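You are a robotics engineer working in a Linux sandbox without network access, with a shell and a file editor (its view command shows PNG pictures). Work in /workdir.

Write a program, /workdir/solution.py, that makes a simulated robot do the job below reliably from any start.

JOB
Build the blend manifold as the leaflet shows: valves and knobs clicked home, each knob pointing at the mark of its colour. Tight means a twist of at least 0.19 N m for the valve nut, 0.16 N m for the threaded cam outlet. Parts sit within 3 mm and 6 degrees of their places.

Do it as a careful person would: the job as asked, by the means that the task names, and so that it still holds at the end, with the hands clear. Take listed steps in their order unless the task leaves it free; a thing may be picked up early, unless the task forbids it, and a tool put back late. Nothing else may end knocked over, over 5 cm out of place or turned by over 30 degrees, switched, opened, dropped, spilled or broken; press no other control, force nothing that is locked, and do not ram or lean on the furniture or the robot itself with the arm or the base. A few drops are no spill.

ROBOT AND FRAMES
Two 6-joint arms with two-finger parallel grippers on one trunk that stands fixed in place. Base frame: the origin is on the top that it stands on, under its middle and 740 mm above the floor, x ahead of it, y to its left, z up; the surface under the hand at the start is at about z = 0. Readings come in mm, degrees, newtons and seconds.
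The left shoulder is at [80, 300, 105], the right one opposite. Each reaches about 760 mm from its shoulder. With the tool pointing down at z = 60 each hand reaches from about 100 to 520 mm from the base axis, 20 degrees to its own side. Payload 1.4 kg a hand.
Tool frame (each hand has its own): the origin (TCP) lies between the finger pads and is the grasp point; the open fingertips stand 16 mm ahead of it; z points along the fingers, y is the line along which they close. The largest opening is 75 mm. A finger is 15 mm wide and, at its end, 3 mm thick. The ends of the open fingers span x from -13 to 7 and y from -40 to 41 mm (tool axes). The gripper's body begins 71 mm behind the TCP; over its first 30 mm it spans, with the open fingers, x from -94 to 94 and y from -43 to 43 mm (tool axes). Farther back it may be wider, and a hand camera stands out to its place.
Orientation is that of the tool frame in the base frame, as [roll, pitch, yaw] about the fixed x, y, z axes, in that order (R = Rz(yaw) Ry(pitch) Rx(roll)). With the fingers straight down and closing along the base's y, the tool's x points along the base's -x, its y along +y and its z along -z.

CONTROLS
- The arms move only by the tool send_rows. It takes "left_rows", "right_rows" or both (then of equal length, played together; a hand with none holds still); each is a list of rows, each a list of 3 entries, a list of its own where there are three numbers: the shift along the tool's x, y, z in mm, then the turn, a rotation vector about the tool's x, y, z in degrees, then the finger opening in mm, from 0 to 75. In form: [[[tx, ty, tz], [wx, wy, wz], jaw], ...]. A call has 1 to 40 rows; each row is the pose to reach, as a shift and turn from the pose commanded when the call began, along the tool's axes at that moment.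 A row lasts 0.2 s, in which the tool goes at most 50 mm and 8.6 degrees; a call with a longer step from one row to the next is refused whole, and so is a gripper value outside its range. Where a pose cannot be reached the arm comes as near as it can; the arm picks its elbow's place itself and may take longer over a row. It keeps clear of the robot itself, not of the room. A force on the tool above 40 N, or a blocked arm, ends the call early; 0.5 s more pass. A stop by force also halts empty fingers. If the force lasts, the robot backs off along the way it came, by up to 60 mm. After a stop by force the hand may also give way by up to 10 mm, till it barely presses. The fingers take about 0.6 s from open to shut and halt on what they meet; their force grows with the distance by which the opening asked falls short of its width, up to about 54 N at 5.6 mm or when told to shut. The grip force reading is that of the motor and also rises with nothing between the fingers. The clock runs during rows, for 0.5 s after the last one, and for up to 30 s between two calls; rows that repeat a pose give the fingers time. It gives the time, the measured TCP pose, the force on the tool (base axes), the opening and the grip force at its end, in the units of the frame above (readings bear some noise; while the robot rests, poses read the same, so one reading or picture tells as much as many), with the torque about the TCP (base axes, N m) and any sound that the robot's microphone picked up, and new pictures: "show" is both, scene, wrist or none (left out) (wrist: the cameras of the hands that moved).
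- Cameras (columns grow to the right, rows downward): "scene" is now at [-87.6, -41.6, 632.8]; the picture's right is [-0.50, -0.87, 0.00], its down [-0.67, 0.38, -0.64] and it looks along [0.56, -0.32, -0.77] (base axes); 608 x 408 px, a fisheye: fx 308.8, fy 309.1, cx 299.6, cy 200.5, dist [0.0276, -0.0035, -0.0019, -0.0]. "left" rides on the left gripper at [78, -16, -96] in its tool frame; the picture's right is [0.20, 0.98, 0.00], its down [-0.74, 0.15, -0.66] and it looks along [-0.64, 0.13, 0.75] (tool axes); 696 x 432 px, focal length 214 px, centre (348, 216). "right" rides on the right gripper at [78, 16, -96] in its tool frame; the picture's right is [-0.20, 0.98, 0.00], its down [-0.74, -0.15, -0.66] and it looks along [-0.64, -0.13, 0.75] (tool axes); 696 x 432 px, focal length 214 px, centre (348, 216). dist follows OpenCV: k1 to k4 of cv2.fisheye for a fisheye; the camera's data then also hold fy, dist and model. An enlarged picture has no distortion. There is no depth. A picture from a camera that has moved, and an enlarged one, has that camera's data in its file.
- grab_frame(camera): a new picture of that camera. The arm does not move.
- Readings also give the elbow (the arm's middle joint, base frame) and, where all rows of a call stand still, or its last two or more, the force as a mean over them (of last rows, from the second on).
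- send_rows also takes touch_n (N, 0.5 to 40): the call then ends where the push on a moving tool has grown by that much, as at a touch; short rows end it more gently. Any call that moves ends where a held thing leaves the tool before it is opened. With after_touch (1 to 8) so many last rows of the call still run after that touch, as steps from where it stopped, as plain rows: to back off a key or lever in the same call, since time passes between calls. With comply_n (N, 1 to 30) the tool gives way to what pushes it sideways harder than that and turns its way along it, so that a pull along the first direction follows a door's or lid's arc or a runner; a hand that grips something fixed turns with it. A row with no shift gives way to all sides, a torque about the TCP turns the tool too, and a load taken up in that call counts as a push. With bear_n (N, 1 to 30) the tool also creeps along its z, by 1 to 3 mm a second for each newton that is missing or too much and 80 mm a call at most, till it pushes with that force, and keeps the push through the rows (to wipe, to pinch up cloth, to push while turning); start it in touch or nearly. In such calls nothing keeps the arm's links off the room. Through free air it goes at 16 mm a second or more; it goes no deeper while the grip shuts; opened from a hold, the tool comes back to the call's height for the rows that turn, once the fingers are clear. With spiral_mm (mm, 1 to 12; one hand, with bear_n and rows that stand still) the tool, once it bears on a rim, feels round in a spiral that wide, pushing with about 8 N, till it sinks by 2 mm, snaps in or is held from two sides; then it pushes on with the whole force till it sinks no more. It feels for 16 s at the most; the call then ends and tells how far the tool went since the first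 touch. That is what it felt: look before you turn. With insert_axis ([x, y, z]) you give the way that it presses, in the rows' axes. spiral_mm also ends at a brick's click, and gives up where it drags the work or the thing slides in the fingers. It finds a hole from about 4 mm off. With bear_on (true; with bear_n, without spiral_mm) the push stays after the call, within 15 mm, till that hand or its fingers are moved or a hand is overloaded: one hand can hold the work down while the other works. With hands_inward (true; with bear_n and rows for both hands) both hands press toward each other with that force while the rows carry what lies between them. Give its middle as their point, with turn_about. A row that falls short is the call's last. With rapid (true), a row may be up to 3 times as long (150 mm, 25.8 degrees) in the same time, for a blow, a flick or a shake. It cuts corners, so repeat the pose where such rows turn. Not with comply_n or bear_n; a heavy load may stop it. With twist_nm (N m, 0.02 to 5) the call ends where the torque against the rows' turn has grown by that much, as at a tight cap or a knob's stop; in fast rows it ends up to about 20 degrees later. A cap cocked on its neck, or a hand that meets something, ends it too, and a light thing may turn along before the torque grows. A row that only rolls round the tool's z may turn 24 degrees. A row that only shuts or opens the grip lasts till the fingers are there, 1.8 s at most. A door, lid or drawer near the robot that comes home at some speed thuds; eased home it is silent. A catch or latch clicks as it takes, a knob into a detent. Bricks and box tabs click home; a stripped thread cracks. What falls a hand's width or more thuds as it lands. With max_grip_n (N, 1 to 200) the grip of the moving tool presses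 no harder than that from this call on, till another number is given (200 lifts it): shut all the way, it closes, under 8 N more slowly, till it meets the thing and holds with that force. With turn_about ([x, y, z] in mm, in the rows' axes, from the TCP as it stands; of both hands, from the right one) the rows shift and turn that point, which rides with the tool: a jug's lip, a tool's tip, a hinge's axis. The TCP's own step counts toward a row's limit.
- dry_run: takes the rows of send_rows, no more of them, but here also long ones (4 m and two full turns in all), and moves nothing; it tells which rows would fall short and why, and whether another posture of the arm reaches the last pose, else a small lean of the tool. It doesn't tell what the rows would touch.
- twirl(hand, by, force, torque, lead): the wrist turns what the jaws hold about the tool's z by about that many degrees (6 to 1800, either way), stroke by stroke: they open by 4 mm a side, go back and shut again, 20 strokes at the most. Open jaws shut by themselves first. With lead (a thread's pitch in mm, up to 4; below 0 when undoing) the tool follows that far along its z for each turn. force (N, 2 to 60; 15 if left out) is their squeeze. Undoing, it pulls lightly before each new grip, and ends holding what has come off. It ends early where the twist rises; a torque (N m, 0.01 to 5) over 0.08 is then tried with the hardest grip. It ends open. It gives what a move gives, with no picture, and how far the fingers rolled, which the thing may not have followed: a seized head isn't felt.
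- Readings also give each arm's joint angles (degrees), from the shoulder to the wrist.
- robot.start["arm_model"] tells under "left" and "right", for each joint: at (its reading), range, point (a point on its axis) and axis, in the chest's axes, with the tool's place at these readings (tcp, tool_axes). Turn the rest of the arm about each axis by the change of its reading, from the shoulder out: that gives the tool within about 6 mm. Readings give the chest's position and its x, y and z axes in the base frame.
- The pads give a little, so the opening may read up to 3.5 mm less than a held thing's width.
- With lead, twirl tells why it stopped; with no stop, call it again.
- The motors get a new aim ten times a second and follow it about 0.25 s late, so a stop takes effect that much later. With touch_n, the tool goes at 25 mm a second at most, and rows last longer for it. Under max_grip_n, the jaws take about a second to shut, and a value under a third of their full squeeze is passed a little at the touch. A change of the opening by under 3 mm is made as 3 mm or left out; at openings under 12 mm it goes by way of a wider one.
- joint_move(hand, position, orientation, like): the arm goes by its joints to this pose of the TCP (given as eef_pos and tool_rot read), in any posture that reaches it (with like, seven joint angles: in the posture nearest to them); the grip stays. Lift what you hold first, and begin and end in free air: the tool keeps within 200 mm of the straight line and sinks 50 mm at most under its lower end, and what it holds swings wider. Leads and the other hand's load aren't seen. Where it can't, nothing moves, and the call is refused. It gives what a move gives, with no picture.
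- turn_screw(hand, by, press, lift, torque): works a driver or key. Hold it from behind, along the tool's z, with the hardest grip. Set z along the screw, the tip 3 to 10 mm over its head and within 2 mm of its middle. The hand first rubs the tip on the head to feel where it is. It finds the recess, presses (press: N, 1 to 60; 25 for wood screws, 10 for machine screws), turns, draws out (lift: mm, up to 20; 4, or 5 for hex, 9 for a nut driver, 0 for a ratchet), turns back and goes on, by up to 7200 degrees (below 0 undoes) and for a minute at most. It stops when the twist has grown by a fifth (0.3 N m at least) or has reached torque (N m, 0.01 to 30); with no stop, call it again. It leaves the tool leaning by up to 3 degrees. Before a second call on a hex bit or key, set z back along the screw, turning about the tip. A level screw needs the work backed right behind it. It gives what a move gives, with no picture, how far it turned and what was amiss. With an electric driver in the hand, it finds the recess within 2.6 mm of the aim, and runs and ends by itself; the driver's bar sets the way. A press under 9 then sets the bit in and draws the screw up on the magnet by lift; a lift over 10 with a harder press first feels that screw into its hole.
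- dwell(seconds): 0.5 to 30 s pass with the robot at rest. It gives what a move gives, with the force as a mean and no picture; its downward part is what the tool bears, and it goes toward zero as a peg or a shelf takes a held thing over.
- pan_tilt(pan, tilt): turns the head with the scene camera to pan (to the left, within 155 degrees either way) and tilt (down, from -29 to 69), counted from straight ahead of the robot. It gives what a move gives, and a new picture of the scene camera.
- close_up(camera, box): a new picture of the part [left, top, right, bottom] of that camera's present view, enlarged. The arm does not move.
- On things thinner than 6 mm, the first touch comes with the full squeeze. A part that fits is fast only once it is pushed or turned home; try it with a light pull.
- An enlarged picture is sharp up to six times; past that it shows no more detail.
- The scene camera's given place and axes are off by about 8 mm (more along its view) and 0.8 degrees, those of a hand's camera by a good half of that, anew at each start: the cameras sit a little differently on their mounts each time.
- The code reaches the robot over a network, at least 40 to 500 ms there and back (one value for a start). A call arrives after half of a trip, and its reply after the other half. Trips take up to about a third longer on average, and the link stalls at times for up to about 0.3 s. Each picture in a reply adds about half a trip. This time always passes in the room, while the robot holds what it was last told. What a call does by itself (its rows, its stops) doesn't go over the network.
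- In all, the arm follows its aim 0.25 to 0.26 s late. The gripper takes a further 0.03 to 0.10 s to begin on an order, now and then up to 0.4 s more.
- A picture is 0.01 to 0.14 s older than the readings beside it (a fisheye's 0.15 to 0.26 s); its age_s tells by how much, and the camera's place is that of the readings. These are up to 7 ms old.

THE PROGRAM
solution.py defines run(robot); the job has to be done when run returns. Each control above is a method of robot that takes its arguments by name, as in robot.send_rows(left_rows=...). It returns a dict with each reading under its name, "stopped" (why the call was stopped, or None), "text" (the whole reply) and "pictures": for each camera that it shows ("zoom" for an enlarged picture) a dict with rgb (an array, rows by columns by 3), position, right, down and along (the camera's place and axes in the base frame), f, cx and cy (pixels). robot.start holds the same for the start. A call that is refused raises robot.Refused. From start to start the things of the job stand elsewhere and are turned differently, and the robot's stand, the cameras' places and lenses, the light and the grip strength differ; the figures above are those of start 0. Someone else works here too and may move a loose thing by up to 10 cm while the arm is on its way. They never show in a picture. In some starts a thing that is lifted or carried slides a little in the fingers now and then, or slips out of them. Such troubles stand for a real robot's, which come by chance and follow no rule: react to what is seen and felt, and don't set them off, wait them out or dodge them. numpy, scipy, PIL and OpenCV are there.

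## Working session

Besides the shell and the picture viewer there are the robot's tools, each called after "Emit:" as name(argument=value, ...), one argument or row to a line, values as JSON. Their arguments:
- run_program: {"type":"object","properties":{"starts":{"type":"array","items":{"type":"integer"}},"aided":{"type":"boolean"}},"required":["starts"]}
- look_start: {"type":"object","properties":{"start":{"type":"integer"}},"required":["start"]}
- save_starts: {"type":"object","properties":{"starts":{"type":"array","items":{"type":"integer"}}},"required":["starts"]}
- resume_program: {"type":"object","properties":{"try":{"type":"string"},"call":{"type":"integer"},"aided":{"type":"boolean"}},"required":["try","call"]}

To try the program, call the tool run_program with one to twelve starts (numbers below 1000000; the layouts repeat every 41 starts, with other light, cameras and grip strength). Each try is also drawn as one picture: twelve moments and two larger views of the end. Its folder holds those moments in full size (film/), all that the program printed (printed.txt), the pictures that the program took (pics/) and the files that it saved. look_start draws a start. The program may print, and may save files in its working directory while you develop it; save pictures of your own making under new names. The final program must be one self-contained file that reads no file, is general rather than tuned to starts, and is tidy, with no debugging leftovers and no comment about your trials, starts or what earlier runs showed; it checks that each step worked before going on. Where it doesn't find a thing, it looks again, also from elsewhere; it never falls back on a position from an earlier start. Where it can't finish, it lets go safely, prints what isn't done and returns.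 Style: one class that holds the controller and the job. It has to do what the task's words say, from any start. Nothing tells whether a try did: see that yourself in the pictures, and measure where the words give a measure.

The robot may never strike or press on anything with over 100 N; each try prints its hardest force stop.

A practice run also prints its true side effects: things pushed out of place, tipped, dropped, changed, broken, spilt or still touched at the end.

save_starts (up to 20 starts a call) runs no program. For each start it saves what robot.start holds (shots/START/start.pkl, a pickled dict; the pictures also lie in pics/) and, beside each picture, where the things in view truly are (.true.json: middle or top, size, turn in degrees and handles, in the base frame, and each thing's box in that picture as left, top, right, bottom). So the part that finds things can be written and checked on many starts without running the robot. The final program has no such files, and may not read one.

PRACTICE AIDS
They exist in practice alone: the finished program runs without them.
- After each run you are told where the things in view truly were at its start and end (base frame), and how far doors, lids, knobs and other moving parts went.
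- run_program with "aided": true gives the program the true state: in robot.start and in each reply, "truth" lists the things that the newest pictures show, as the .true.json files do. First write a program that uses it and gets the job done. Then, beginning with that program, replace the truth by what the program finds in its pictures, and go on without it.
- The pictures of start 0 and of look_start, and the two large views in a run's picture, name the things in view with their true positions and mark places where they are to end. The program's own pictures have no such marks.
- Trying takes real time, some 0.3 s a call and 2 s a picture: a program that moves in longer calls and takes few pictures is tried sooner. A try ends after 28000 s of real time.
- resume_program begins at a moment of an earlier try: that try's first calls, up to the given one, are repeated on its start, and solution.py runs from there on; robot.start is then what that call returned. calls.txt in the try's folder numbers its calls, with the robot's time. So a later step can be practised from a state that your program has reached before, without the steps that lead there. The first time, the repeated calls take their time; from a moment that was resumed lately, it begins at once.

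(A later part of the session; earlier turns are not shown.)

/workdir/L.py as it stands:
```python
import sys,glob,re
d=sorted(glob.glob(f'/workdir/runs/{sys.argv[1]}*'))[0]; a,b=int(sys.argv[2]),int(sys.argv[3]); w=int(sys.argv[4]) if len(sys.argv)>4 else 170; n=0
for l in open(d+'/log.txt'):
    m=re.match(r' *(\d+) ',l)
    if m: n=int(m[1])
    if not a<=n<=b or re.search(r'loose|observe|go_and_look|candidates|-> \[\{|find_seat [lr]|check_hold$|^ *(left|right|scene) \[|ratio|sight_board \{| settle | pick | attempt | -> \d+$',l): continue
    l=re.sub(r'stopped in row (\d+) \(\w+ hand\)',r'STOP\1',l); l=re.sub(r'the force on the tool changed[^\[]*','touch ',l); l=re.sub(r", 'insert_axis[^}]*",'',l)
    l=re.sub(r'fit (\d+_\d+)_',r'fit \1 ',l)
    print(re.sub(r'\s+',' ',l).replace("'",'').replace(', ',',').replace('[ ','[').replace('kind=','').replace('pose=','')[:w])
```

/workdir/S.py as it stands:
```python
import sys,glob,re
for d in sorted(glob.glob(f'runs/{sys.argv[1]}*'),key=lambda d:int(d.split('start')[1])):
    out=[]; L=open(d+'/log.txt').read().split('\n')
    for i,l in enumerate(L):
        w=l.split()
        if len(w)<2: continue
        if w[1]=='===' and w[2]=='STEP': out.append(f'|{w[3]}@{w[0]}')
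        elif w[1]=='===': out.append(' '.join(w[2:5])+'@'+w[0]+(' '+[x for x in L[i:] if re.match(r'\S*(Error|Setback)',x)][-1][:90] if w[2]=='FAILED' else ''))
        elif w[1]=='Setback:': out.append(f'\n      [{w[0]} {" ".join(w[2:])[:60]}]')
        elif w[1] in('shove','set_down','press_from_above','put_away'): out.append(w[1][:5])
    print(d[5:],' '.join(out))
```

```bash
cd /workdir && cat p6.py
```

```text
    # ------------------------------------------------------------ planning

    def seat(self, y, height):
        return self.manifold @ posed((0, y, height), 180)

    def table_margin(self, points):
        """How far points lie inside the table's edge."""
        edges = ConvexHull(self.table.points[:, :2]).equations
        return -(points[..., :2] @ edges[:, :2].T + edges[:, 2]).max(-1)

    def stages(self, obstacles, kind, all_round):
        """Some poses in which a part could be set down on a free spot of the table."""
        points = plan_points()[::5, ::5].reshape(-1, 3)
        room = np.minimum(room_aside(obstacles, points), self.table_margin(points) - 50)
        reaches = np.array([np.linalg.norm((points - hand.base[:3, 3])[:, :2], axis=1) for hand in self.hands])
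        spots = []
        for reach in (reaches.max(0), *reaches, reaches.max(0), *reaches, reaches.max(0)):
            merits = room.clip(0, 100) - (abs(reach - 330) - 80).clip(0) + self.random.uniform(0, 15, len(room))
            merits[(room < 40) | (points[:, 0] < 110)] -= 1000
            spots.append(points[np.argmax(merits)])
            room = np.minimum(room, np.linalg.norm(points - spots[-1], axis=1) / 2 + 25)
        rests = RESTS[kind] + TUMBLED.get(kind, ())[:1] if all_round else STAGING_RESTS.get(kind, RESTS[kind])
        return [pose for spot in spots for tilt, height in rests
                for pose in resting_poses(kind, spot + height * UP, tilt)[::3]]

    def plan(self, part, y, all_round=False):
        """The first move of the best way to a seat: hand, hold and goal. The way may have stops for new holds."""
        def costs_at(pose, lift=LIFT):
            return np.concatenate([grips_at(obstacles, hand, kind, pose, holds, lift).costs for hand in self.hands])

        kind, obstacles, all_round = part.kind, self.obstacles(without=part), all_round or is_tumbled(part)
        holds, drawbacks = holds_of(kind, all_round)
        drawbacks = np.tile(drawbacks, 2) + self.doubt(2 * len(holds))
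        heights, switching = HEIGHTS[kind], np.repeat([hand is not self.hand for hand in self.hands], len(holds))
        first = costs_at(part.pose) + drawbacks + switching
        last = 2 * costs_at(self.seat(y, heights.low), heights.look - heights.low)
        is_unfit = (abs(lean_of(holds)) > PRESSING_LEAN.get(kind, 180)) | (width_of(kind, holds) > WIDTHS[kind])
        last[np.tile(is_unfit, 2)] = np.inf
        if not np.isfinite(last.min()):
            raise Setback(f"there is no room to fit the {kind}")
        routes = [(first + last, None)]
        if first.min() + last.min() + STOP_COST < routes[0][0].min():
            stages = self.stages(obstacles, kind, all_round)
            middle = np.array([costs_at(stage) for stage in stages])
            onward = (middle + drawbacks + last).min(1) + STOP_COST
            for _ in range(2):
                onward = np.minimum(onward, (middle + drawbacks + (middle + onward[:, None]).min(0)).min(1) + STOP_COST)
            routes += [(first + costs + rest + distance(stage[:3, 3], part.pose[:3, 3]) / 400, stage)
                       for stage, costs, rest in zip(stages, middle, onward)]
        costs, stage = min(routes, key=lambda route: route[0].min())
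        best = np.argmin(costs)
        if not np.isfinite(costs[best]):
            return None if all_round else self.plan(part, y, True)
        return Record(hand=self.hands[best // len(holds)], hold=holds[best % len(holds)], stage=stage, cost=costs[best])

    def best_grip(self, hand, kind, pose, hold, lift=LIFT, without=None):
        grips = grips_at(self.obstacles(without), hand, kind, pose, hold[None], lift)
        if not np.isfinite(grips.costs[0]):
            raise Setback(f"there is no room to hold the {kind} that way")
        return grips.tools[0], grips.jaws[0]

    def nearest_hand(self, place):
        return min(self.hands, key=lambda hand: max(distance(place, hand.base[:3, 3]), 480) + (hand is not self.hand))

    # ------------------------------------------------------------ finding parts

    def lookouts(self):
        """Places for the hands' cameras to search: first those that the scene camera cannot see."""
        places = [carried(self.manifold, (100, y, 0)) for y in (100, -100)]
        places += [carried(self.leaflet, (-15, y, 0)) for y in (-210, -70, 70, 210)]
        places += [carried(self.manifold, (0, y, BLOCK_TOP)) for y in (-70, 70)]
        places += [(x, y * side, 0) for side in (-1, 1) for x, y in ((120, 430), (190, 330))]
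        places += [(x, y * side, 0) for side in (-1, 1) for x, y in ((200, 120), (420, 150), (450, 450), (250, 650))]
        return np.array(places + [carried(self.manifold, (-110, 0, 0))], float)

    def candidates(self, kind):
        """The loose parts of a kind; if none is known, it looks again from the head and then with the hands."""
        def known():
            return [part for part in self.loose if part.kind == kind]

        if not known() or self.setbacks % 2:
            self.park(self.hand)
            for place in SURVEY:
                self.observe(self.look_from_head(place))
        for place in self.lookouts():
            if known():
                break
            hand = self.nearest_hand(place)
            with suppress(Setback):
                self.go_and_look(hand, place, 15, 250)
                self.observe(self.look(hand))
        if not known():
            raise Setback(f"no {kind} is to be seen")
        return known()

    def is_ball_on_plate(self, part):
        x, y, z = carried(inverse(self.manifold), part.pose[:3, 3])
        return part.kind == "ball" and abs(x) < 60 and -172 < y < 182 and z < BLOCK_TOP

    def inspect(self, part, hand):
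        """Measures a part from close by, and takes note of what lies round it; None if it is gone."""
        place = part.pose[:3, 3]
        self.go_and_look(hand, place)
        self.observe(self.look(hand))
        nearest = min(self.loose, key=lambda other: distance(other.pose[:3, 3], place), default=None)
        if nearest is not None and distance(nearest.pose[:3, 3], place) < 18:
            place = nearest.pose[:3, 3]
            self.loose = [other for other in self.loose if other is not nearest]
        view = self.zoom(hand, place[None], 48)
        kinds, pixel = KINDS_OF_COLOUR[PARTS[part.kind].solids[0].colour], project(view, place)
        hidden = self.clutter(view) | self.covered(view, self.loose)
        if self.is_ball_on_plate(part):
            found = ball_on_plate(view, self.manifold, 0.72)
        else:
            found = match_part(view, hidden, kinds, pixel, self.level_at(view, pixel), True)
        if found is not None:
            self.loose.append(found)
        return found if found is not None and found.kind == part.kind else None

    def find_seat(self, hand, y):
        """A view of a seat, and the manifold's pose as the hand now reckons it."""
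        view = self.zoom(hand, carried(self.seat(y, BLOCK_TOP), circle(80, 0)), 0)
        parts = self.seated + [part for part in self.loose if part.pose[2, 3] > BLOCK_TOP]
        hidden = self.covered(view, parts) | silhouette(view, MANIFOLD.solids[2:5], self.manifold, 1) & ~silhouette(
            view, MANIFOLD.prints[4:7], self.manifold, 3)
        fit = fit_edges(view, hidden, MANIFOLD, self.manifold, (1.5, 1.5, 1, 0.3, 0.3, 0.4), 4, False, self.seat(y, BLOCK_TOP)[:3, 3])
        return view, fit.pose if fit.support > 0.45 else self.manifold

    def examine(self, kind, y):
        """The part of this kind that is seen on a seat; None if there is none."""
        heights = HEIGHTS[kind]
        place = self.seat(y, max(heights.home, BOSS_TOP))[:3, 3]
        hand = self.nearest_hand(place)
        self.go_and_look(hand, place, 0 if kind == "ball" else 38 if kind in COLOURS else 50)
        view, manifold = self.find_seat(hand, y)
        view = seen_from(self.zoom(hand, place[None], 40), manifold)
        if kind == "ball":
            top = np.all([silhouette(view, [lathe("any", disc)], frame((0, y, 0)), 0)
                          for disc in ((4.5, heights.home + 6), (8.5, BOSS_TOP))], axis=0) & ~view.hidden
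            if top.sum() < 30:
                raise Setback("the camera does not see into the bore")
            rim = silhouette(view, MANIFOLD.prints[:1], np.eye(4), 0) & (view.maps["grey"] > 0.6)
            ratio = np.median(view.rgb[top]) / np.median(view.rgb[rim])
            return Record(kind=kind, pose=self.seat(y, heights.home)) if ratio > 0.2 else None
        model = PARTS[kind]
        model = shape(model.solids[1:], model.prints[:1]) if kind in ("valve", "outlet") else model
        turns = np.arange(0, 360, 10) if kind in COLOURS else [180]
        fits = []
        for height in sorted({heights.home, heights.set_on, heights.set_on + 6}):
            match = slide_match(view, view.hidden, model, posed((0, y, height), turns), 1.25, 2)
            if match.likeness > 0.55:
                match.pose[:3, 3], wobble = (0, y, height), 1 if height == heights.home else 5
                fits.append(fit_edges(view, view.hidden, model, match.pose, (0.5, 0.5, 4, wobble, wobble, 8),
                                      pivot=np.array([0, y, min(height, BOSS_TOP) if kind == "valve" else height])))
        best = max(fits, key=lambda fit: fit.support, default=None)
        return Record(kind=kind, pose=self.manifold @ best.pose, seen=1) if best is not None and best.support > 0.4 else None

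    # ------------------------------------------------------------ picking and placing

    def shut_on(self, hand, kind, hold):
        self.set_jaw(hand, 0, max_grip_n=20 if kind == "ball" else 200)
        if not self.is_holding(hand, kind, hold):
            raise Setback(f"the fingers did not shut on the {kind}")

    def last_look(self, part, hand, others):
        """How far a part lies from its known place, as the hand over it sees it."""
        model = PARTS[part.kind]
        view = self.zoom(hand, carried(part.pose, model.points), 15)
        if self.is_ball_on_plate(part):
            found = ball_on_plate(view, self.manifold, 0.6)
        else:
            hidden = self.covered(view, others) | self.manifold_sides(view) & (part.pose[2, 3] < BLOCK_TOP)
            match = slide_match(view, hidden, model, part.pose[None], 1.25, 14)
            sight, shift = (match.pose - view.camera)[:3, 3], (match.pose - part.pose)[:3, 3]
            shift -= sight * (shift @ sight) / (sight @ sight) * (1 - sight[2] ** 2 / (sight @ sight)) ** 2
            wobble = 4 if part.pose[2, 3] > BOSS_TOP else 0.5
            fit = fit_edges(view, hidden, model, shifted(part.pose, shift), (2.5, 2.5, 2.5, wobble, wobble, 2))
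            found = fit if fit.support > 0.4 else None
        if found is None or distance(found.pose[:3, 3], part.pose[:3, 3]) > 10:
            raise Setback(f"the {part.kind} is no longer where it was")
        return (found.pose - part.pose)[:3, 3]

    def pick(self, part, hand, hold):
        """Shuts the hand on a part, after a last look at it, and lifts it. A posture in which that fails is noted."""
        kind = part.kind
        tool, jaw = self.best_grip(hand, kind, part.pose, hold, without=part)
        self.take_turn(hand)
        hand.jaw = jaw
        hand.mishaps.append(joints_for(hand, tool))
        self.travel(hand, joints_for(hand, backed_off(tool, LIFT)))
        others = [other for other in self.loose if other is not part]
        tool = shifted(tool, self.last_look(part, hand, others))
        self.settle(hand, backed_off(tool, 16))
        self.approach(hand, tool)
        if distance(tool[:3, 3], self.tool(hand)[:3, 3]) > 5:
            raise Setback(f"the fingers met something on the way to the {kind}")
        hold = shifted(hold, (0, 0, (tool - self.tool(hand))[:3, 3] @ tool[:3, 2]))
        self.shut_on(hand, kind, hold)
        self.loose, self.held = others, Record(kind=kind, hand=hand, hold=hold)
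        self.rise(hand)
        hand.mishaps.pop()
        self.check_hold()

    def check_hold(self):
        """Measures how the part lies in the fingers."""
        kind, hand, hold = self.held.kind, self.held.hand, self.held.hold
        view = self.zoom(hand, carried(self.tool(hand) @ hold, PART_POINTS[kind]), 12)
        axes = turned("y", np.degrees(np.arctan2(hold[0, 2], hold[2, 2])))
        turns = (0.01, 0.01, 0.01) if kind == "ball" else (4 if kind == "valve" else 0.7, 6, 6 if kind in COLOURS else 0.01)
        fit = fit_edges(seen_from(view, self.tool(hand) @ axes), view.hidden, PARTS[kind], inverse(axes) @ hold,
                        (1.5, 0.7, 1.5, *turns), 4)
        if fit.support > 0.4:
            self.held.hold = axes @ fit.pose

    def held_pose(self):
        return self.tool(self.held.hand) @ self.held.hold

    def tool_for(self, goal):
        """The nearest tool pose that has the held part at the goal."""
        return lined_up(self.held.kind, self.held_pose(), goal) @ inverse(self.held.hold)

    def let_go(self, hand, jaw):
        self.ease(hand)
        self.held = None
        self.set_jaw(hand, jaw)
        self.rise(hand)

    def set_down(self, stage):
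        kind, hand = self.held.kind, self.held.hand
        tool, jaw = self.best_grip(hand, kind, stage, self.held.hold)
        self.travel(hand, joints_for(hand, backed_off(tool, LIFT)))
        self.check_hold()
        self.glide(hand, self.tool_for(shifted(stage, 12 * UP)))
        self.approach(hand, self.tool_for(shifted(stage, -5 * UP)))
        if self.held_pose()[2, 3] > stage[2, 3] + 7:
            raise Setback(f"something is in the way of the {kind}")
        self.loose.append(Record(kind=kind, pose=stage, seen=1))
        self.let_go(hand, jaw)
        return self.loose[-1]

    def lower_onto_seat(self, y, radius):
        """Lowers the held part onto its seat, till it clicks if it is one that does.

        If it meets the rim, it is tried again on a circle round the spot.
        """
        def goal(height, aside=(0, 0, 0)):
            return self.tool_for(manifold @ posed(np.add(aside, (0, y, height)), 180))

        kind, hand, heights = self.held.kind, self.held.hand, HEIGHTS[self.held.kind]
        self.check_hold()
        manifold = self.find_seat(hand, y)[1]
        self.settle(hand, goal(heights.clear))
        for aside in (np.zeros(3), *circle(radius, 0, count=6)[[0, 3, 1, 4, 2, 5]]):
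            self.settle(hand, goal(heights.near, aside), 0.6)
            self.approach(hand, goal(heights.set_on - 3 * (kind != "ball"), aside))
            is_down = (inverse(manifold) @ self.held_pose())[2, 3] < heights.set_on + 3.5
            if is_down and (kind not in CLICKING or self.press(hand, heights)):
                return True
        self.glide(hand, goal(heights.look))
        return False

    def insert(self, y):
        """Carries the held part to its seat, fits it and lets go."""
        kind, hand, heights = self.held.kind, self.held.hand, HEIGHTS[self.held.kind]
        tool, jaw = self.best_grip(hand, kind, self.seat(y, heights.low), self.held.hold, heights.look - heights.low)
        self.travel(hand, joints_for(hand, shifted(tool, (heights.look - heights.low) * UP)))
        self.clicked, self.turned = False, 0
        if not any(self.lower_onto_seat(y, radius) for radius in (1.8, 3.2)):
            raise Setback(f"the {kind} does not go onto its seat")
        self.seated.append(Record(kind=kind, pose=self.seat(y, heights.home if kind == "ball" else heights.set_on)))
        self.let_go(hand, jaw)

    def press(self, hand, heights):
        """Presses the held part down, harder if it has gone in but not home; tells whether it clicked."""
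        for force, highest in ((18, np.inf), (30, heights.home + 8)):
            if not self.clicked and self.held_pose()[2, 3] < highest:
                self.shift(hand, -UP * (heights.set_on - heights.home + force), 1.5, touch_n=force)
                self.ease(hand)
        return self.clicked

    def drag(self, part):
        """Draws a part that cannot be taken where it lies to where it can, with the fingertips on its top."""
        obstacles, points = self.obstacles(without=part), carried(part.pose, PART_POINTS[part.kind])
        top = points[points[:, 2] > points[:, 2].max() - 2].mean(0)
        starts = [grips_at(obstacles, hand, "ball", frame(top), hold_of("ball", 0, 16)[None]) for hand in self.hands]
        best = Record(cost=np.inf)
        for way in turned("z", np.arange(0, 360, 20))[:, :3, 0]:
            shifts = np.linspace(0, DRAG, 10)[:, None] * way
            room, moved = room_aside(obstacles, points[:, None] + shifts + 2 * UP), shifted(part.pose, shifts[-1])
            overlap = (room < 0).mean(0)
            if overlap.max() > overlap[0] + 0.05 or self.table_margin(moved[:3, 3]) < 45:
                continue
            cost = self.awkwardness(part, moved) + 20 * overlap.sum() - min(room[:, -1].min(), 25) / 10
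            for hand, start in zip(self.hands, starts):
                joints = joints_for(hand, np.array([shifted(start.tools[0], shift) for shift in shifts]))
                if (cost + start.costs[0] < best.cost and joint_room(joints).min() > 2
                        and room_for(obstacles, hand, joints, 8).min() > -1):
                    best = Record(cost=cost + start.costs[0], hand=hand, tool=start.tools[0], shift=shifts[-1])
        if not np.isfinite(best.cost):
            raise Setback(f"there is no way to take the {part.kind} to its seat")
        hand = best.hand
        self.take_turn(hand)
        hand.jaw = 8
        self.travel(hand, joints_for(hand, backed_off(best.tool, LIFT)))
        self.settle(hand, backed_off(best.tool, 10))
        self.approach(hand, shifted(best.tool, -8 * UP))
        self.shift(hand, best.shift, 3, bear_n=4)
        self.rise(hand)
        part.pose = shifted(part.pose, best.shift)

    def bring(self, kind, y, part):
        """Brings this part, or else one of its kind, to a seat; it is set down on the way where it needs a new hold."""
        is_measured = part is not None
        for _ in range(12):
            part = part or min(self.candidates(kind), key=lambda part: (part.pose[2, 3] < BLOCK_TOP, self.awkwardness(part)))
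            move = self.plan(part, y)
            hand = move.hand if move else self.nearest_hand(part.pose[:3, 3])
            if not is_measured or hand is not self.hand and part.pose[2, 3] < BOSS_TOP:
                part = self.inspect(part, hand)
                is_measured = part is not None
            elif move is None:
                self.drag(part)
                is_measured = False
            else:
                self.pick(part, hand, move.hold)
                if move.stage is None:
                    return self.insert(y)
                part, is_measured = self.set_down(move.stage), False
        raise Setback(f"the {kind} does not get to its seat")

    def awkwardness(self, part, pose=None):
        """How hard it is to take a part where it lies, or in another pose."""
        obstacles, (holds, drawbacks) = self.obstacles(without=part), holds_of(part.kind, is_tumbled(part))
        costs = [grips_at(obstacles, hand, part.kind, part.pose if pose is None else pose, holds).costs + drawbacks
                 for hand in self.hands]
        return min(np.min(costs), 20) + float(self.doubt(()))

    # ------------------------------------------------------------ screwing

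    def plan_stroke(self, part, y):
        """Hand, hold and headings of the longest stroke that turns a part on its seat."""
        obstacles, headings, best = self.obstacles(without=part), np.arange(540, -180, -3), Record(merit=-np.inf)
        for hand in self.hands:
            for lean in (0, -10, 10, -20, 20, -30, 30, -40, 40):
                hold = hold_of(part.kind, lean)
                tools = self.seat(y, HEIGHTS[part.kind].home) @ turned("z", headings) @ inverse(hold)
                joints = joints_for(hand, tools)
                free = np.minimum(joint_room(joints), joint_room(joints_for(hand, backed_off(tools, LIFT)))) > 5
                free[free] = room_for(obstacles, hand, joints[free], WIDTHS[part.kind] + 16) > 1
                stroke = max(np.split(headings, np.flatnonzero(~free)), key=len)[1:]
                merit = min(len(stroke), 51) - 1.5 * abs(lean) - 3 * (hand is not self.hand)
                if len(stroke) > 10 and merit > best.merit:
                    best = Record(merit=merit, hand=hand, hold=hold, headings=stroke[max(len(stroke) - 51, 0) // 2:][:51])
        if not np.isfinite(best.merit):
            raise Setback(f"there is no room to turn the {part.kind}")
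        return best.hand, best.hold, best.headings

    def twist(self, hand):
        return self.read(hand, "torque")[2]

    def screw(self, part, y):
        """Screws a part down stroke by stroke, until the twist shows that it is tight."""
        def tools(headings):
            sunk = np.minimum(PITCH * (self.turned + stroke[0] - headings) / 360, heights.set_on - heights.home)
            seats = shifted(posed((0, y, heights.set_on), 180 + headings), -np.multiply.outer(sunk, UP))
            return manifold @ seats @ inverse(hold)

        def heading():
            angle = heading_of((inverse(manifold) @ self.tool(hand) @ hold)[:3, 0]) - 180
            return stroke.mean() + wrapped(angle - stroke.mean())

        def turn(headings, **options):
            stopped = self.send(hand, self.asked(hand, shifted(tools(headings), -UP * (self.turned < 100))), **options)
            if not self.is_holding(hand, kind, hold):
                raise Setback(f"the fingers slid off the {kind}")
            return stopped

        kind, heights, manifold = part.kind, HEIGHTS[part.kind], self.manifold
        hand, hold, stroke = self.plan_stroke(part, y)
        self.take_turn(hand)
        hand.jaw = jaw = WIDTHS[kind] + 16
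        self.travel(hand, joints_for(hand, backed_off(tools(stroke[0]), LIFT)))
        manifold = self.find_seat(hand, y)[1]
        self.settle(hand, backed_off(tools(stroke[0]), 16))
        self.approach(hand, tools(stroke[0]))
        running, strain = [0.08], 0
        while strain < 5:
            if self.turned > THREAD + OVERRUN:
                raise Setback(f"the {kind} turns without getting tight")
            self.settle(hand, tools(stroke[0]))
            self.shut_on(hand, kind, hold)
            start = heading()
            free = stroke[self.turned + start - stroke < THREAD - 100]
            if len(free) > 6 and not turn(np.r_[free[:4], free[5::2], free[-1]], twist_nm=0.15):
                running.append(self.twist(hand))
            angle = heading() if len(free) < len(stroke) or heading() > stroke[-1] + 8 else stroke[-1]
            while angle > stroke[-1] and strain < 5:
                angle -= 2 if self.twist(hand) > np.median(running) + 0.07 else 6
                turn(np.array([angle] * 2), twist_nm=0.3)
                excess = self.twist(hand) - np.median(running)
                strain += (excess > 0.17) + 5 * (excess > 0.33)
            self.turned += start - heading()
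            self.set_jaw(hand, jaw)
            if strain < 5:
                self.send(hand, self.asked(hand, tools(np.r_[np.arange(heading(), stroke[0], 7.5), stroke[0]])))
        self.rise(hand)

    # ------------------------------------------------------------ the job

    def sits_right(self, part):
        """Whether a part on its seat is home, or ready to be screwed down."""
        heights, pose = HEIGHTS[part.kind], inverse(self.manifold) @ part.pose
        if part.kind in THREADED:
            return pose[2, 3] < heights.set_on + 3.5 and self.turned < THREAD + OVERRUN
        if part.kind in COLOURS:
            return self.clicked and pose[2, 3] < heights.home + 4 and abs(heading_of(-pose[:3, 0])) < 12
        return pose[2, 3] < heights.home + 3.5

    def attempt(self, number):
        """Does a step of the leaflet, from wherever an earlier attempt has left it, and checks it."""
        kind, y = STEPS[number]
        self.kind = kind
        part = self.examine(kind, y) if self.setbacks else None
        if part is None or not self.sits_right(part):
            del self.seated[number:]
            self.bring(kind, y, part)
            part = self.examine(kind, y)
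            if part is None or not self.sits_right(part):
                raise Setback(f"the {kind} does not sit right")
        self.seated[number:] = [part]
        if kind in THREADED:
            self.screw(part, y)
            part = self.examine(kind, y)
            if part is None or part.pose[2, 3] > HEIGHTS[kind].home + 3:
                raise Setback(f"the {kind} is not screwed home")
        self.seated[number:] = [Record(kind=kind, pose=self.seat(y, HEIGHTS[kind].home))]

    def put_away(self):
        """Sets the held part down wherever that is easiest."""
        kind, hand, obstacles = self.held.kind, self.held.hand, self.obstacles()
        stages = self.stages(obstacles, kind, abs(lean_of(self.held.hold)) > 65)
        costs = [grips_at(obstacles, hand, kind, stage, self.held.hold[None]).costs[0] for stage in stages]
        self.set_down(stages[np.argmin(costs + self.doubt(len(costs)))])

    def recover(self):
        """Empties the hand safely and draws it back."""
        hand = self.hand
        for _ in range(3):
            if self.held and self.is_holding(**vars(self.held)):
                with suppress(Setback):
                    self.rise(hand)
                    self.put_away()
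        self.held = None
        with suppress(Setback):
            self.set_jaw(hand, hand.jaw or self.read(hand, "width") + 10)
            self.rise(hand)

    def insist(self, step, *arguments):
        """Runs a step, and runs it again after each setback; the last setback is passed on."""
        self.clicked = False
        for hand in self.hands:
            hand.mishaps = []
        for self.setbacks in range(ATTEMPTS):
            try:
                return step(*arguments)
            except Setback as setback:
                print(f"Setback: {setback}.")
                self.recover()
        raise Setback("a step has failed again and again")

    def build(self):
        done = 0
        try:
            self.insist(self.prepare)
            while done < len(STEPS):
                self.insist(self.attempt, done)
                done += 1
            print("The manifold is built.")
        except Setback as setback:
            print(f"Stopped, as {setback}. Not fitted:", ", ".join(kind for kind, _ in STEPS[done:]))
        with suppress(Setback):
            self.park(self.hand)


def run(robot):
    ManifoldBuilder(robot).build()
```

Emit:
resume_program(
  try="043_start10",
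  call=752,
)

```text
start 10: the program ran to its end; ended at 1908 s after 246 calls; force stops 0; side effects: none; picture: runs/045_start10/film.png
truly, at the start (base frame, mm): metering valve middle [331.0, 309.0, 14.0], turned -23.0 degrees; valve nut middle [154.0, -176.0, 9.0], turned -149.0 degrees; blue knob middle [401.0, -490.0, 10.0], turned 112.0 degrees; metering valve middle [371.0, 220.0, 14.0], turned -58.0 degrees; yellow knob middle [189.0, -274.0, 10.0], turned -124.0 degrees; metering valve middle [472.0, 165.0, 12.0], turned 138.0 degrees; valve nut middle [174.0, -513.0, 9.0], turned -72.0 degrees; green knob middle [380.0, -401.0, 10.0], turned -83.0 degrees; threaded cam outlet middle [378.0, -37.0, 14.0], turned 32.0 degrees; leaflet middle [579.0, -185.0, 133.0], turned -80.0 degrees; manifold parts board middle [230.0, 169.0, 9.0], turned -63.0 degrees
truly, at the end (base frame, mm): metering valve middle [300.0, 8.0, 70.0], turned 154.0 degrees; valve nut middle [300.0, -142.0, 60.0], turned 53.0 degrees; blue knob middle [296.0, 8.0, 90.0], turned -89.0 degrees; metering valve middle [300.0, -67.0, 70.0], turned -173.0 degrees; valve nut middle [300.0, -67.0, 60.0], turned -26.0 degrees; yellow knob middle [295.0, -67.0, 90.0], turned -90.0 degrees; metering valve middle [300.0, -142.0, 70.0], turned 162.0 degrees; valve nut middle [300.0, 8.0, 60.0], turned 86.0 degrees; green knob middle [295.0, -142.0, 90.0], turned -90.0 degrees; threaded cam outlet middle [300.0, -215.0, 59.0], turned 109.0 degrees
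```

```bash
cd /workdir && cat p5.py
```

```text
# ---------------------------------------------------------------- the controller and the job

# Doubt about each camera's errors: its mount and its base (shift, turn), then its arm's joint offsets and sag.
ERROR_SPREAD = np.array(2 * [[(3, 3, 6, 0.3, 0.3, 0.3), (6, 6, 2, 0.3, 0.7, 0.3), (0.7, 0.4, 0.4, 2, 2, 3), (0.05,) * 6]]
                        + [[(6, 6, 14, 0.7, 0.7, 0.7), (2, 2, 1, 0.2, 0.2, 0.2), (1,) * 6, (1,) * 6]])
SURVEY = ((190, 170), (470, 130), (190, -200), (470, -230), (150, -570), (450, -560), (700, -350))


class Setback(Exception):
    """A step went wrong in a way that a fresh look and another try may mend."""


class ManifoldBuilder:
    def __init__(self, robot):
        self.robot = robot
        self.reading = dict(robot.start)
        self.hands = [Record(name=name, side=side, root=frame(SHOULDERS[name]), jaw=75.0, mishaps=[])
                      for name, side in SIDES.items()]
        self.head = Record(name="scene", root=np.eye(4))
        self.cameras = [*self.hands, self.head]
        for camera in self.cameras:
            camera.lens = robot.start["pictures"][camera.name]
            camera.wood = wood_colour(camera.lens["rgb"])
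            camera.base, camera.errors = camera.root, np.zeros(ERROR_SPREAD.shape[1:])
        for hand in self.hands:
            hand.aim = tool_pose(hand, self.read_joints(hand))
            hand.mount = inverse(hand.aim) @ given_camera(hand.lens)
        self.sightings = []
        self.manifold = self.board = self.leaflet = self.table = None
        self.loose, self.seated = [], []
        self.held = self.kind = None
        self.hand = self.hands[1]
        self.clicked, self.turned = False, 0
        self.setbacks = 0
        self.random = np.random.default_rng(0)

    # ------------------------------------------------------------ readings

    def call(self, control, **arguments):
        try:
            reply = getattr(self.robot, control)(**arguments)
        except self.robot.Refused as refusal:
            raise Setback(f"{control} was refused: {refusal}") from refusal
        self.reading.update(reply)
        self.clicked |= any(line.startswith("heard") and ("snap" in line or "click" in line)
                            for line in reply["text"].splitlines())
        return reply

    def read(self, hand, name):
        return self.reading[f"{hand.name}_{name}"]

    def read_joints(self, hand):
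        return np.delete(self.read(hand, "joint angles"), 2)

    def true_joints(self, hand, joints):
        torque = weight_torque(hand, joints)
        return joints + hand.errors[2] + (SAG + hand.errors[3]) * torque + PLAY * np.tanh(torque / 0.1)

    def joints_to_ask(self, hand, joints):
        return 2 * joints - self.true_joints(hand, joints)

    def joints(self, hand):
        return self.true_joints(hand, self.read_joints(hand))

    def tool(self, hand):
        return tool_pose(hand, self.joints(hand))

    def push(self, hand):
        """How hard the tool presses down."""
        return self.read(hand, "contact_force")[2]

    def is_holding(self, hand, kind, hold):
        return WIDTHS[kind] - 4.5 < self.read(hand, "width") < width_of(kind, hold) + 0.3

    # ------------------------------------------------------------ motion

    def send(self, hand, poses, **options):
        """Runs the tool through poses as the motors count them; tells why it stopped early, if it did."""
        while len(poses):
            rows = offset(inverse(hand.aim) @ np.array(poses[:40]))
            rows = rows[:np.argmax(np.r_[np.linalg.norm(rows[:, 3:], axis=1) > 165, True])]
            arguments = {hand.name + "_rows": [[row[:3].tolist(), row[3:].tolist(), float(hand.jaw)] for row in rows]}
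            stopped = self.call("send_rows", **arguments, **options)["stopped"]
            hand.aim, poses = poses[len(rows) - 1], poses[len(rows):]
            reached = tool_pose(hand, self.read_joints(hand))
            if stopped or "bear_n" in options:
                hand.aim = reached
            elif not len(poses) and abs(self.push(hand)) < 4:
                lag = offset(inverse(hand.aim) @ reached).reshape(2, 3)
                excess = np.clip(1 - np.array([1.2, 0.6]) / (np.linalg.norm(lag, axis=1) + 1e-9), 0, 1)
                hand.aim = hand.aim @ frame(*(lag * excess[:, None]))
            if self.held and self.held.hand is hand and not self.is_holding(**vars(self.held)):
                raise Setback(f"the {self.held.kind} slipped in the fingers")
            if stopped:
                return stopped
        return None

    def run_joints(self, hand, stations):
        path = joint_path(hand, [joints_for(hand, hand.aim), *self.joints_to_ask(hand, np.array(stations))])
        stopped = self.send(hand, tool_pose(hand, np.vstack([path, path[-1]])))
        if stopped:
            raise Setback("a move was stopped: " + stopped)

    def run_line(self, hand, end, pace, **options):
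        """Goes straight to a pose as the motors count it, by pace mm a row."""
        step = offset(inverse(hand.aim) @ end)
        count = int(max(np.linalg.norm(step[:3]) / pace, np.linalg.norm(step[3:]) / 4)) + 1
        shares = np.r_[np.arange(1, count + 1) / count, 1]
        return self.send(hand, [hand.aim @ frame(*(share * step).reshape(2, 3)) for share in shares], **options)

    def asked(self, hand, tools):
        """The poses to ask for so that the tool truly gets to these."""
        joints = joints_for(hand, tools)
        if np.isnan(joints).any():
            raise Setback("a pose is out of reach")
        return tool_pose(hand, self.joints_to_ask(hand, joints))

    def glide(self, hand, tool, pace=12, **options):
        return self.run_line(hand, self.asked(hand, tool), pace, **options)

    def shift(self, hand, way, pace=12, **options):
        return self.run_line(hand, shifted(hand.aim, way), pace, **options)

    def settle(self, hand, tool, tolerance=1.5):
        """Goes to a pose in free air and takes out what friction leaves over."""
        self.glide(hand, tool)
        for _ in range(4):
            gap = tool[:3, 3] - self.tool(hand)[:3, 3]
            if np.linalg.norm(gap * (1, 1, 0.3)) < tolerance:
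                break
            self.shift(hand, 0.7 * gap)
        if distance(tool[:3, 3], self.tool(hand)[:3, 3]) > 5:
            raise Setback("the hand does not get to its place")

    def approach(self, hand, tool):
        """Goes slowly toward a pose until the tool meets something. Friction can feign a touch, so it tries twice."""
        for force in (7, 12):
            if not self.glide(hand, tool, 2, touch_n=force):
                break
        self.ease(hand)

    def rise(self, hand):
        """Draws the hand straight back from its work, as far as it reaches."""
        tools = np.array([backed_off(self.tool(hand), length) for length in (LIFT, 25, 15, 5)])
        self.glide(hand, tools[np.argmax(joint_room(joints_for(hand, tools)) > 1)])

    def ease(self, hand):
        """Rises till the tool hardly presses."""
        for _ in range(3):
            if self.push(hand) < 4:
                break
            self.shift(hand, UP * (self.push(hand) - 2) / 3)

    def set_jaw(self, hand, jaw, **options):
        hand.jaw = min(jaw, 75)
        self.send(hand, [hand.aim] * 3, **options)

    def obstacles(self, without=None):
        things = [solid.points for solid in STAND] + [circle(55, 370, hand.base[:3, 3]) for hand in self.hands]
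        placed = [(MANIFOLD, self.manifold)] + [(PARTS[part.kind], part.pose) for part in self.loose + self.seated
                                                if part is not without]
        if self.board is not None:
            placed.append((BOARD, self.board))
        things += [carried(pose, solid.points) for model, pose in placed for solid in model.solids]
        return obstacle_map(things, [carried(self.leaflet, LEAFLET.points), carried(self.manifold, WALL.points)])

    def travel(self, hand, goal, margin=14):
        """Goes to these joint angles by the shortest of some ways that keeps clear of everything."""
        def detours(joints):
            tucked = np.r_[joints[0], TUCKED[1:5], joints[5]]
            tool = tool_pose(hand, joints)
            escapes = joints_for(hand, np.array([shifted(tool, way) for way in (
                55 * UP, 35 * UP - 35 * tool[:3, 2], 25 * UP, -45 * tool[:3, 2])]))
            escapes = escapes[joint_room(escapes) > 2][:2]
            return [[], [joints + 0.35 * (tucked - joints)], [tucked]] + [
                [escape, *rest] for escape in escapes for rest in ([], [tucked])]

        obstacles, start, best = self.obstacles(), self.joints(hand), (np.inf, None)
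        for leaving in detours(start):
            for arriving in detours(goal):
                stations = [start, *leaving, *arriving[::-1], goal]
                path = np.vstack([start, joint_path(hand, stations, (9, 4))])
                room = room_for(obstacles, hand, path, hand.jaw, self.held)
                if room.min() > min(room[0], room[-1], 3) - 1.5 and len(path) + (margin - room).clip(0).sum() < best[0]:
                    best = (len(path) + (margin - room).clip(0).sum(), stations[1:])
        if best[1] is None:
            raise Setback("there is no clear way")
        self.run_joints(hand, best[1])

    def tuck(self, hand):
        """Draws the hand up and in, and swings the arm out of the scene camera's way."""
        swing = self.joints(hand)[0]
        if abs(swing - PARKED[0]) > 10:
            self.run_joints(hand, [np.r_[swing, TUCKED[1:]], np.r_[PARKED[0], TUCKED[1:]], PARKED])

    def park(self, hand):
        if abs(self.joints(hand)[0] - PARKED[0]) > 10:
            self.travel(hand, np.r_[self.joints(hand)[0], TUCKED[1:]])
            self.tuck(hand)

    def take_turn(self, hand):
        """Leaves the table to this hand."""
        self.park(self.hands[hand is self.hands[0]])
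        self.hand = hand
        if abs(self.joints(hand)[0] - PARKED[0]) <= 10:
            self.run_joints(hand, [np.r_[PARKED[0], TUCKED[1:]], np.r_[-50, TUCKED[1:]]])

    # ------------------------------------------------------------ looking

    def camera_pose(self, camera, source):
        """True pose of a camera; the source is its arm's joint readings, or the scene camera's given pose."""
        if camera is self.head:
            pose = camera.base @ source
        else:
            pose = tool_pose(camera, self.true_joints(camera, source)) @ camera.mount
        return pose @ frame(*camera.errors[0].reshape(2, 3))

    def look(self, camera, box=None):
        """A new view, with the mask of the pixels that the robot hides."""
        if box is None:
            picture = self.call("grab_frame", camera=camera.name)["pictures"][camera.name]
        else:
            picture = self.call("close_up", camera=camera.name, box=[int(side) for side in box])["pictures"]["zoom"]
        source = given_camera(picture) if camera is self.head else self.read_joints(camera)
        view = make_view(picture, self.camera_pose(camera, source), camera.wood)
        view.owner, view.source, view.arms = camera, source, silhouette(view, STAND, np.eye(4), 14)
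        view.fingers = np.zeros_like(view.arms)
        for hand in self.hands:
            frames, gripper = link_frames(hand, self.joints(hand)), fingers(self.read(hand, "width")) + PALM
            if hand is camera:
                view.fingers = silhouette(view, gripper, frames[-1], 1.2)
                bodies = zip(LINK_SOLIDS[:2], frames)
            else:
                bodies = [*zip(LINK_SOLIDS, frames), (gripper + camera_solids(hand.side), frames[-1])]
            for solids, pose in bodies:
                view.arms |= silhouette(view, solids, pose, 14)
        view.hidden = view.arms | view.fingers
        if self.leaflet is not None:
            grey = silhouette(view, MANIFOLD.solids, self.manifold, 4)
            if self.board is not None:
                grey |= silhouette(view, BOARD.solids, self.board, 4)
            view.maps["black"] = np.maximum(view.maps["black"], view.maps["glossy black"].clip(0, 1) * ~grey)
        return view

    def zoom(self, hand, points, margin):
        """An enlarged view of these points and a margin in mm round them."""
        lens, size = hand.lens, np.array(hand.lens["rgb"].shape[1::-1])
        local = carried(inverse(self.camera_pose(hand, self.read_joints(hand))), points)
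        pixels = pixels_of(Record(f=lens["f"], middle=np.array([lens["cx"], lens["cy"]])), local).clip(0, size)
        span = np.ptp(pixels, axis=0) + 2 * margin * lens["f"] / max(local[:, 2].mean(), 50)
        half = size * np.clip((span / size).max(), 1 / 6, 1) / 2
        middle = np.clip((pixels.min(0) + pixels.max(0)) / 2, half, size - half)
        return self.look(hand, np.r_[middle - half, middle + half])

    def look_from_head(self, place, span=200):
        sight = np.r_[place[:2], 0] - self.head.lens["position"]
        tilt = np.degrees(np.arctan2(-sight[2], np.linalg.norm(sight[:2])))
        picture = self.call("pan_tilt", pan=float(heading_of(sight)), tilt=float(min(tilt, 68)))["pictures"]["scene"]
        lens = Record(camera=given_camera(picture), f=picture["f"], middle=np.array([picture["cx"], picture["cy"]]))
        middle = np.clip(project(lens, np.r_[place[:2], 0]), span / 2, np.array(picture["rgb"].shape[1::-1]) - span / 2)
        return self.look(self.head, np.r_[middle - span / 2, middle + span / 2])

    def covered(self, view, parts, margin=2):
        """The pixels that the robot, what it holds, or these parts hide."""
        hidden = view.hidden
        if self.held:
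            parts = [*parts, Record(kind=self.held.kind, pose=self.tool(self.held.hand) @ self.held.hold)]
        for part in parts:
            hidden = hidden | silhouette(view, PARTS[part.kind].solids, part.pose, margin)
        return hidden

    def manifold_sides(self, view):
        return silhouette(view, MANIFOLD.solids, self.manifold, 2.5) & ~silhouette(view, MANIFOLD.prints[:1], self.manifold, 0)

    def clutter(self, view):
        """The pixels where no loose part is to be sought."""
        table = silhouette(view, [self.table], np.eye(4), 0) | silhouette(view, MANIFOLD.prints[:1], self.manifold, 0)
        table &= ~silhouette(view, LEAFLET.solids, self.leaflet, 4)
        table &= ~silhouette(view, MANIFOLD.solids if view.owner is self.head else MANIFOLD.prints[4:], self.manifold, 4)
        return self.covered(view, self.seated, 4) | self.manifold_sides(view) | ~table

    def level_at(self, view, pixel):
        """Height of the top on which a part rests that shows at this pixel."""
        for pose, model, top in ((self.manifold, MANIFOLD.prints[0], BLOCK_TOP), (self.board, BOARD.solids[0], BOARD_TOP)):
            if pose is not None:
                place = carried(inverse(pose), on_plane(view, pixel, top + 10))[:2]
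                if (place > model.points.min(0)[:2] - 6).all() and (place < model.points.max(0)[:2] + 6).all():
                    return top
        return 0

    def sight_board(self, view):
        """Takes the board's place anew from a view, so that it agrees with what else the view shows."""
        hidden = self.clutter(view)
        shown = visible(project(view, carried(self.board, BOARD.points)), hidden).mean()
        if shown > 0.15 and distance(view.camera[:3, 3], self.board[:3, 3]) < 300:
            match = slide_match(view, hidden, BOARD, self.board @ turned("z", (-3, 0, 3)), 2.5, 20)
            fit = fit_edges(view, hidden, BOARD, match.pose, (5, 5, 2, 1, 1, 2), 6, False)
            if fit.support > 0.5 and fit.hits > 60:
                self.board = posed(fit.pose[:3, 3] * (1, 1, 0), heading_of(fit.pose[:3, 0]))

    def observe(self, view):
        """Brings the board's place and the list of loose parts up to date with a view."""
        def is_plain(part):
            sight = view.camera[:3, 3] - part.pose[:3, 3]
            return np.linalg.norm(sight) < 2 * view.f and sight[2] > 0.4 * np.linalg.norm(sight)

        def is_likely(part):
            is_in_reach = min(distance(part.pose[:3, 3], hand.base[:3, 3]) for hand in self.hands) < 760
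            return is_in_reach and (part.pose[2, 3] < BLOCK_TOP or part.kind == self.kind)

        if self.board is not None and view.owner is not self.head:
            self.sight_board(view)
        hidden = self.clutter(view)
        found = [part for part in find_parts(view, hidden, self.level_at) if is_plain(part) and is_likely(part)]
        for part in list(self.loose):
            twins = [new for new in found if distance(new.pose[:3, 3], part.pose[:3, 3]) < 20]
            shown = visible(project(view, carried(part.pose, PART_POINTS[part.kind])), hidden).mean()
            if is_plain(part) and shown > 0.9 or any(new.seen >= min(part.seen, 0.9) for new in twins):
                self.loose = [other for other in self.loose if other is not part]
            else:
                found = [new for new in found if all(new is not twin for twin in twins)]
        self.loose += found
        if self.kind == "ball" and all(part.kind != "ball" for part in self.loose):
            self.loose += filter(None, [ball_on_plate(view, self.manifold, 0.79)])

    def viewpoints(self, hand, target, near, far, margin):
        """Joint angles from which the hand's camera sees a point past its fingers, and its lines of sight."""
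        count, uniform = 5000, self.random.uniform
        tools = turned("z", uniform(0, 360, count)) @ DOWNWARD @ turned("y", uniform(-55, 30, count))
        tools = tools @ turned("x", uniform(-30, 30, count))
        rays = np.c_[uniform(-0.55, 0.55, count), uniform(-0.6, -0.1, count), np.ones(count)]
        rays *= (uniform(near, far, count) / np.linalg.norm(rays, axis=1))[:, None]
        tools = shifted(tools, target - np.einsum("nij,nj->ni", tools[:, :3, :3], carried(hand.mount, rays)))
        joints, eyes = joints_for(hand, tools), carried(tools, hand.mount[:3, 3])
        keep = np.flatnonzero((joint_room(joints) > 8) & (eyes[:, 2] - target[2] > 0.4 * np.linalg.norm(rays, axis=1)))
        obstacles = self.obstacles()
        keep = keep[room_for(obstacles, hand, joints[keep], 75) > margin]
        if not len(keep):
            raise Setback("the hand finds no place to look from")
        sights = eyes[keep] - target
        beam = target + sights[:, None] * np.linspace(0.2, 0.7, 12)[:, None]
        return joints[keep], sights, room_at(obstacles, beam).min(1)

    def go_and_look(self, hand, target, slant=20, length=170, near=None):
        """Brings the hand's camera to where it sees a point from about this slant and distance."""
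        self.take_turn(hand)
        joints, sights, beam_room = self.viewpoints(hand, target, 0.85 * length, 2 * length, 18)
        lengths = np.linalg.norm(sights, axis=1)
        slants = np.degrees(np.arccos(sights[:, 2] / lengths))
        way = abs(joints - (self.joints(hand) if near is None else near)).sum(1)
        costs = abs(slants - slant) / 6 + abs(lengths - length) / 35 + (20 - beam_room).clip(0) / 3 + way / 70
        self.travel(hand, joints[np.argmin(costs + self.doubt(costs.shape))])

    def doubt(self, size):
        """Chance added to costs, so that a step that has failed is tried in another way."""
        return self.random.uniform(0, 0.8 * min(self.setbacks, 5), size)

    # ------------------------------------------------------------ calibration

    def sight(self, view, fit, anchor):
        """Keeps what a fit of one of the anchors or of the "fingers" says about the camera's pose."""
        noise = [0.5] * 3 + [0.12] * 3 if anchor in ANCHORS else [0.3] * 3 + [0.2] * 3
        covariance = inverse(fit.information + 1e-4 * np.eye(6)) + np.diag(noise) ** 2
        self.sightings.append(Record(camera=view.owner, source=view.source, anchor=anchor,
                                     pose=inverse(fit.pose) @ view.camera, weight=inverse(np.linalg.cholesky(covariance))))

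    def calibrate(self):
        """Finds the errors of arms and cameras, and the anchors' places, that best explain all sightings."""
        groups = [group for camera in self.cameras for anchor in (*ANCHORS, "fingers")
                  if (group := [entry for entry in self.sightings if entry.camera is camera and entry.anchor == anchor])]
        anchors = sorted(set(ANCHORS) & {entry.anchor for entry in self.sightings})

        def misfit(values):
            errors, places = np.split(values, [ERROR_SPREAD.size])
            for camera, own in zip(self.cameras, errors.reshape(ERROR_SPREAD.shape) * ERROR_SPREAD):
                camera.errors, camera.base = own, camera.root @ frame(*own[1].reshape(2, 3))
            terms, poses = [errors], {}
            for anchor, (x, y, heading, *slant) in zip(anchors, places.reshape(-1, 5)):
                setattr(self, anchor, posed((x, y, 0), heading))
                poses[anchor] = getattr(self, anchor) @ frame(turn=(*slant, 0))
                terms.append(np.divide(slant, (0.1, 0.4) if anchor == "manifold" else 0.1))
            for group in groups:
                camera, anchor, sources = group[0].camera, group[0].anchor, np.array([entry.source for entry in group])
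                pose = poses[anchor] if anchor in poses else tool_pose(camera, self.true_joints(camera, sources))
                seen, reckoned = pose @ np.array([entry.pose for entry in group]), self.camera_pose(camera, sources)
                gaps = np.c_[(seen - reckoned)[:, :3, 3], offset(seen @ inverse(reckoned))[:, 3:]]
                terms.append(np.einsum("nij,nj->ni", [entry.weight for entry in group], gaps).ravel())
            return np.concatenate(terms)

        aims = [inverse(hand.base) @ hand.aim for hand in self.hands]
        values = np.r_[np.ravel([camera.errors for camera in self.cameras] / ERROR_SPREAD),
                       np.ravel([(*offset(getattr(self, anchor))[[0, 1, 5]], 0, 0) for anchor in anchors])]
        slopes, weights = approx_fprime(values, misfit, 1e-4), 1
        for _ in range(8):
            values -= np.linalg.solve(weights * slopes.T @ slopes, weights * slopes.T @ misfit(values))
            weights = 1 / np.hypot(1, misfit(values) / 2.5)
        for hand, aim in zip(self.hands, aims):
            hand.aim = hand.base @ aim

    def sight_anchor(self, view, anchor):
        """Finds an anchor near its known place in a view, and calibrates with it."""
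        model, eye = ANCHORS[anchor], view.camera[:3, 3]
        match = slide_match(view, view.hidden, model, getattr(self, anchor) @ turned("z", (-5, 0, 5)), 3, 45)
        fit = fit_edges(view, view.hidden, model, match.pose, (12, 12, 12, 2.5, 2.5, 2.5), 8, False, eye)
        is_found = fit.support > 0.55 and fit.hits > 90
        if is_found:
            self.sight(view, fit, anchor)
            self.calibrate()
        return is_found

    def sight_fingers(self, hand, jaw):
        self.set_jaw(hand, jaw)
        tips, tool = shape(fingers(self.read(hand, "width"))[:4]), self.tool(hand)
        view = self.zoom(hand, carried(tool, tips.points), 12)
        hidden = view.arms | silhouette(view, fingers(self.read(hand, "width"))[4:], tool, 4)
        fit = fit_edges(view, hidden, tips, tool, (5, 5, 5, 0.5, 0.5, 0.5), 8, pivot=view.camera[:3, 3])
        if fit.support > 0.5:
            self.sight(view, fit, "fingers")
            self.calibrate()

    def tour(self, hand, anchor, stops):
        """Shows an anchor to a hand's camera from postures that differ widely; tells how often it was found."""
        points = carried(getattr(self, anchor), ANCHORS[anchor].prints[0].points)
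        size = distance(points[0], points[-1])
        joints, sights, _ = self.viewpoints(hand, points.mean(0), 100 + size / 3, 150 + size, 60)
        steep = np.argsort(-sights[:, 2] / np.linalg.norm(sights, axis=1))[:max(len(joints) * 2 // 3, 12)]
        joints, chosen = joints[steep], [0]
        scaled = joints / (20, 20, 25, 25, 25, 60)
        while len(chosen) < stops:
            chosen.append(np.argmax(np.linalg.norm(scaled[:, None] - scaled[chosen], axis=2).min(1)))
        postures, seen = list(joints[chosen]), 0
        while postures:
            self.travel(hand, postures.pop(np.argmin([abs(posture - self.joints(hand)).max() for posture in postures])), 55)
            seen += self.sight_anchor(self.zoom(hand, points, 35), anchor)
        return seen

    def calibrate_arm(self, hand):
        """Shows the fingers to the hand's camera, then the manifold and the board."""
        self.take_turn(hand)
        self.travel(hand, np.r_[35, TUCKED[1:]])
        for jaw in (40, 75):
            self.sight_fingers(hand, jaw)
        if self.tour(hand, "manifold", 8) < 4:
            raise Setback(f"the {hand.name} camera does not make out the manifold")
        if self.board is not None:
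            self.tour(hand, "board", 5)

    def beside_manifold(self, view):
        """Brings a scene view up to date with the calibration; gives the mask of all but the table round the manifold."""
        view.camera = self.camera_pose(self.head, view.source)
        off_table = ~silhouette(view, [self.table], np.eye(4), 0)
        return view.hidden | off_table | silhouette(view, MANIFOLD.solids, self.manifold, 5)

    def find_leaflet(self, overview):
        hidden = self.beside_manifold(overview)
        self.leaflet = self.manifold @ frame((195, 0, 0))
        for reach, turns in ((150, np.arange(-24, 25, 4)), (30, np.arange(-4, 5))):
            self.leaflet = slide_match(overview, hidden, LEAFLET, self.leaflet @ turned("z", turns), 5, reach).pose
        hidden = overview.hidden | silhouette(overview, MANIFOLD.solids, self.manifold, 5)
        for _ in range(3):
            self.leaflet = fit_edges(overview, hidden, LEAFLET_FACE, self.leaflet, (10, 10, 0.01, 0.01, 0.01, 3), 8).pose

    def find_board(self, overview):
        board = find_grey(overview, self.beside_manifold(overview), BOARD, BOARD_TOP)
        if board is not None:
            view = self.look_from_head(board[:3, 3], 115)
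            fits = [fit_edges(view, view.hidden, BOARD, pose, (5, 5, 0.3, 0.1, 0.1, 4), 6)
                    for pose in board @ turned("z", (0, 180))]
            self.board = max(fits, key=lambda fit: fit.hits).pose
            self.sight_anchor(view, "board")

    def find_manifold(self):
        """Looks for the manifold from the head, in several directions if need be; gives the view that shows it."""
        for place in ((400, -170), (400, 100), (300, -450), (650, -170)):
            overview = self.look_from_head(place, 380)
            self.table = table_outline([overview])
            off_table = ~silhouette(overview, [self.table], np.eye(4), 0)
            self.manifold = find_grey(overview, overview.hidden | off_table, MANIFOLD, BLOCK_TOP)
            if self.manifold is not None and self.sight_anchor(self.look_from_head(self.manifold[:3, 3], 170), "manifold"):
                return overview
        raise Setback("the manifold is not to be seen")

    def prepare(self):
        for hand in self.hands:
            self.tuck(hand)
        overview = self.find_manifold()
        self.find_leaflet(overview)
        self.find_board(overview)
        for hand in self.hands[::-1]:
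            self.calibrate_arm(hand)
        self.park(self.hand)
        views = [self.look_from_head(place) for place in SURVEY]
        self.table = table_outline(views)
        self.find_leaflet(overview)
        for view in views:
            self.observe(view)
```

```bash
cd /workdir && python S.py 045 ; cat L.sh; grep -n "drag\|SETBACK\|=== \|bear" runs/045_start10/log.txt | cut -c1-220 | head -30
```

```text
045_start10 |12@752 
      [870 the outlet does not go onto its seat.] put_a set_d DONE real 490@996
python /workdir/L.py "$@"
1: 752  === STEP 12 ('outlet', -110.2) t 1480.8 real 0
54: 773      drag {kind=outlet pose=[377.5 -35.1  12.6] t96 h-59}
60: 778        . r 17 {'bear_n': 4} [413.5 -41.9  38.1] t2 r90 F [-2.6, -1.6, -0.8] Tz -0.03 w 7.8  
208: 870        SETBACK the outlet does not go onto its seat
415: 996  === DONE real 490 cpu 21 rss 188
```

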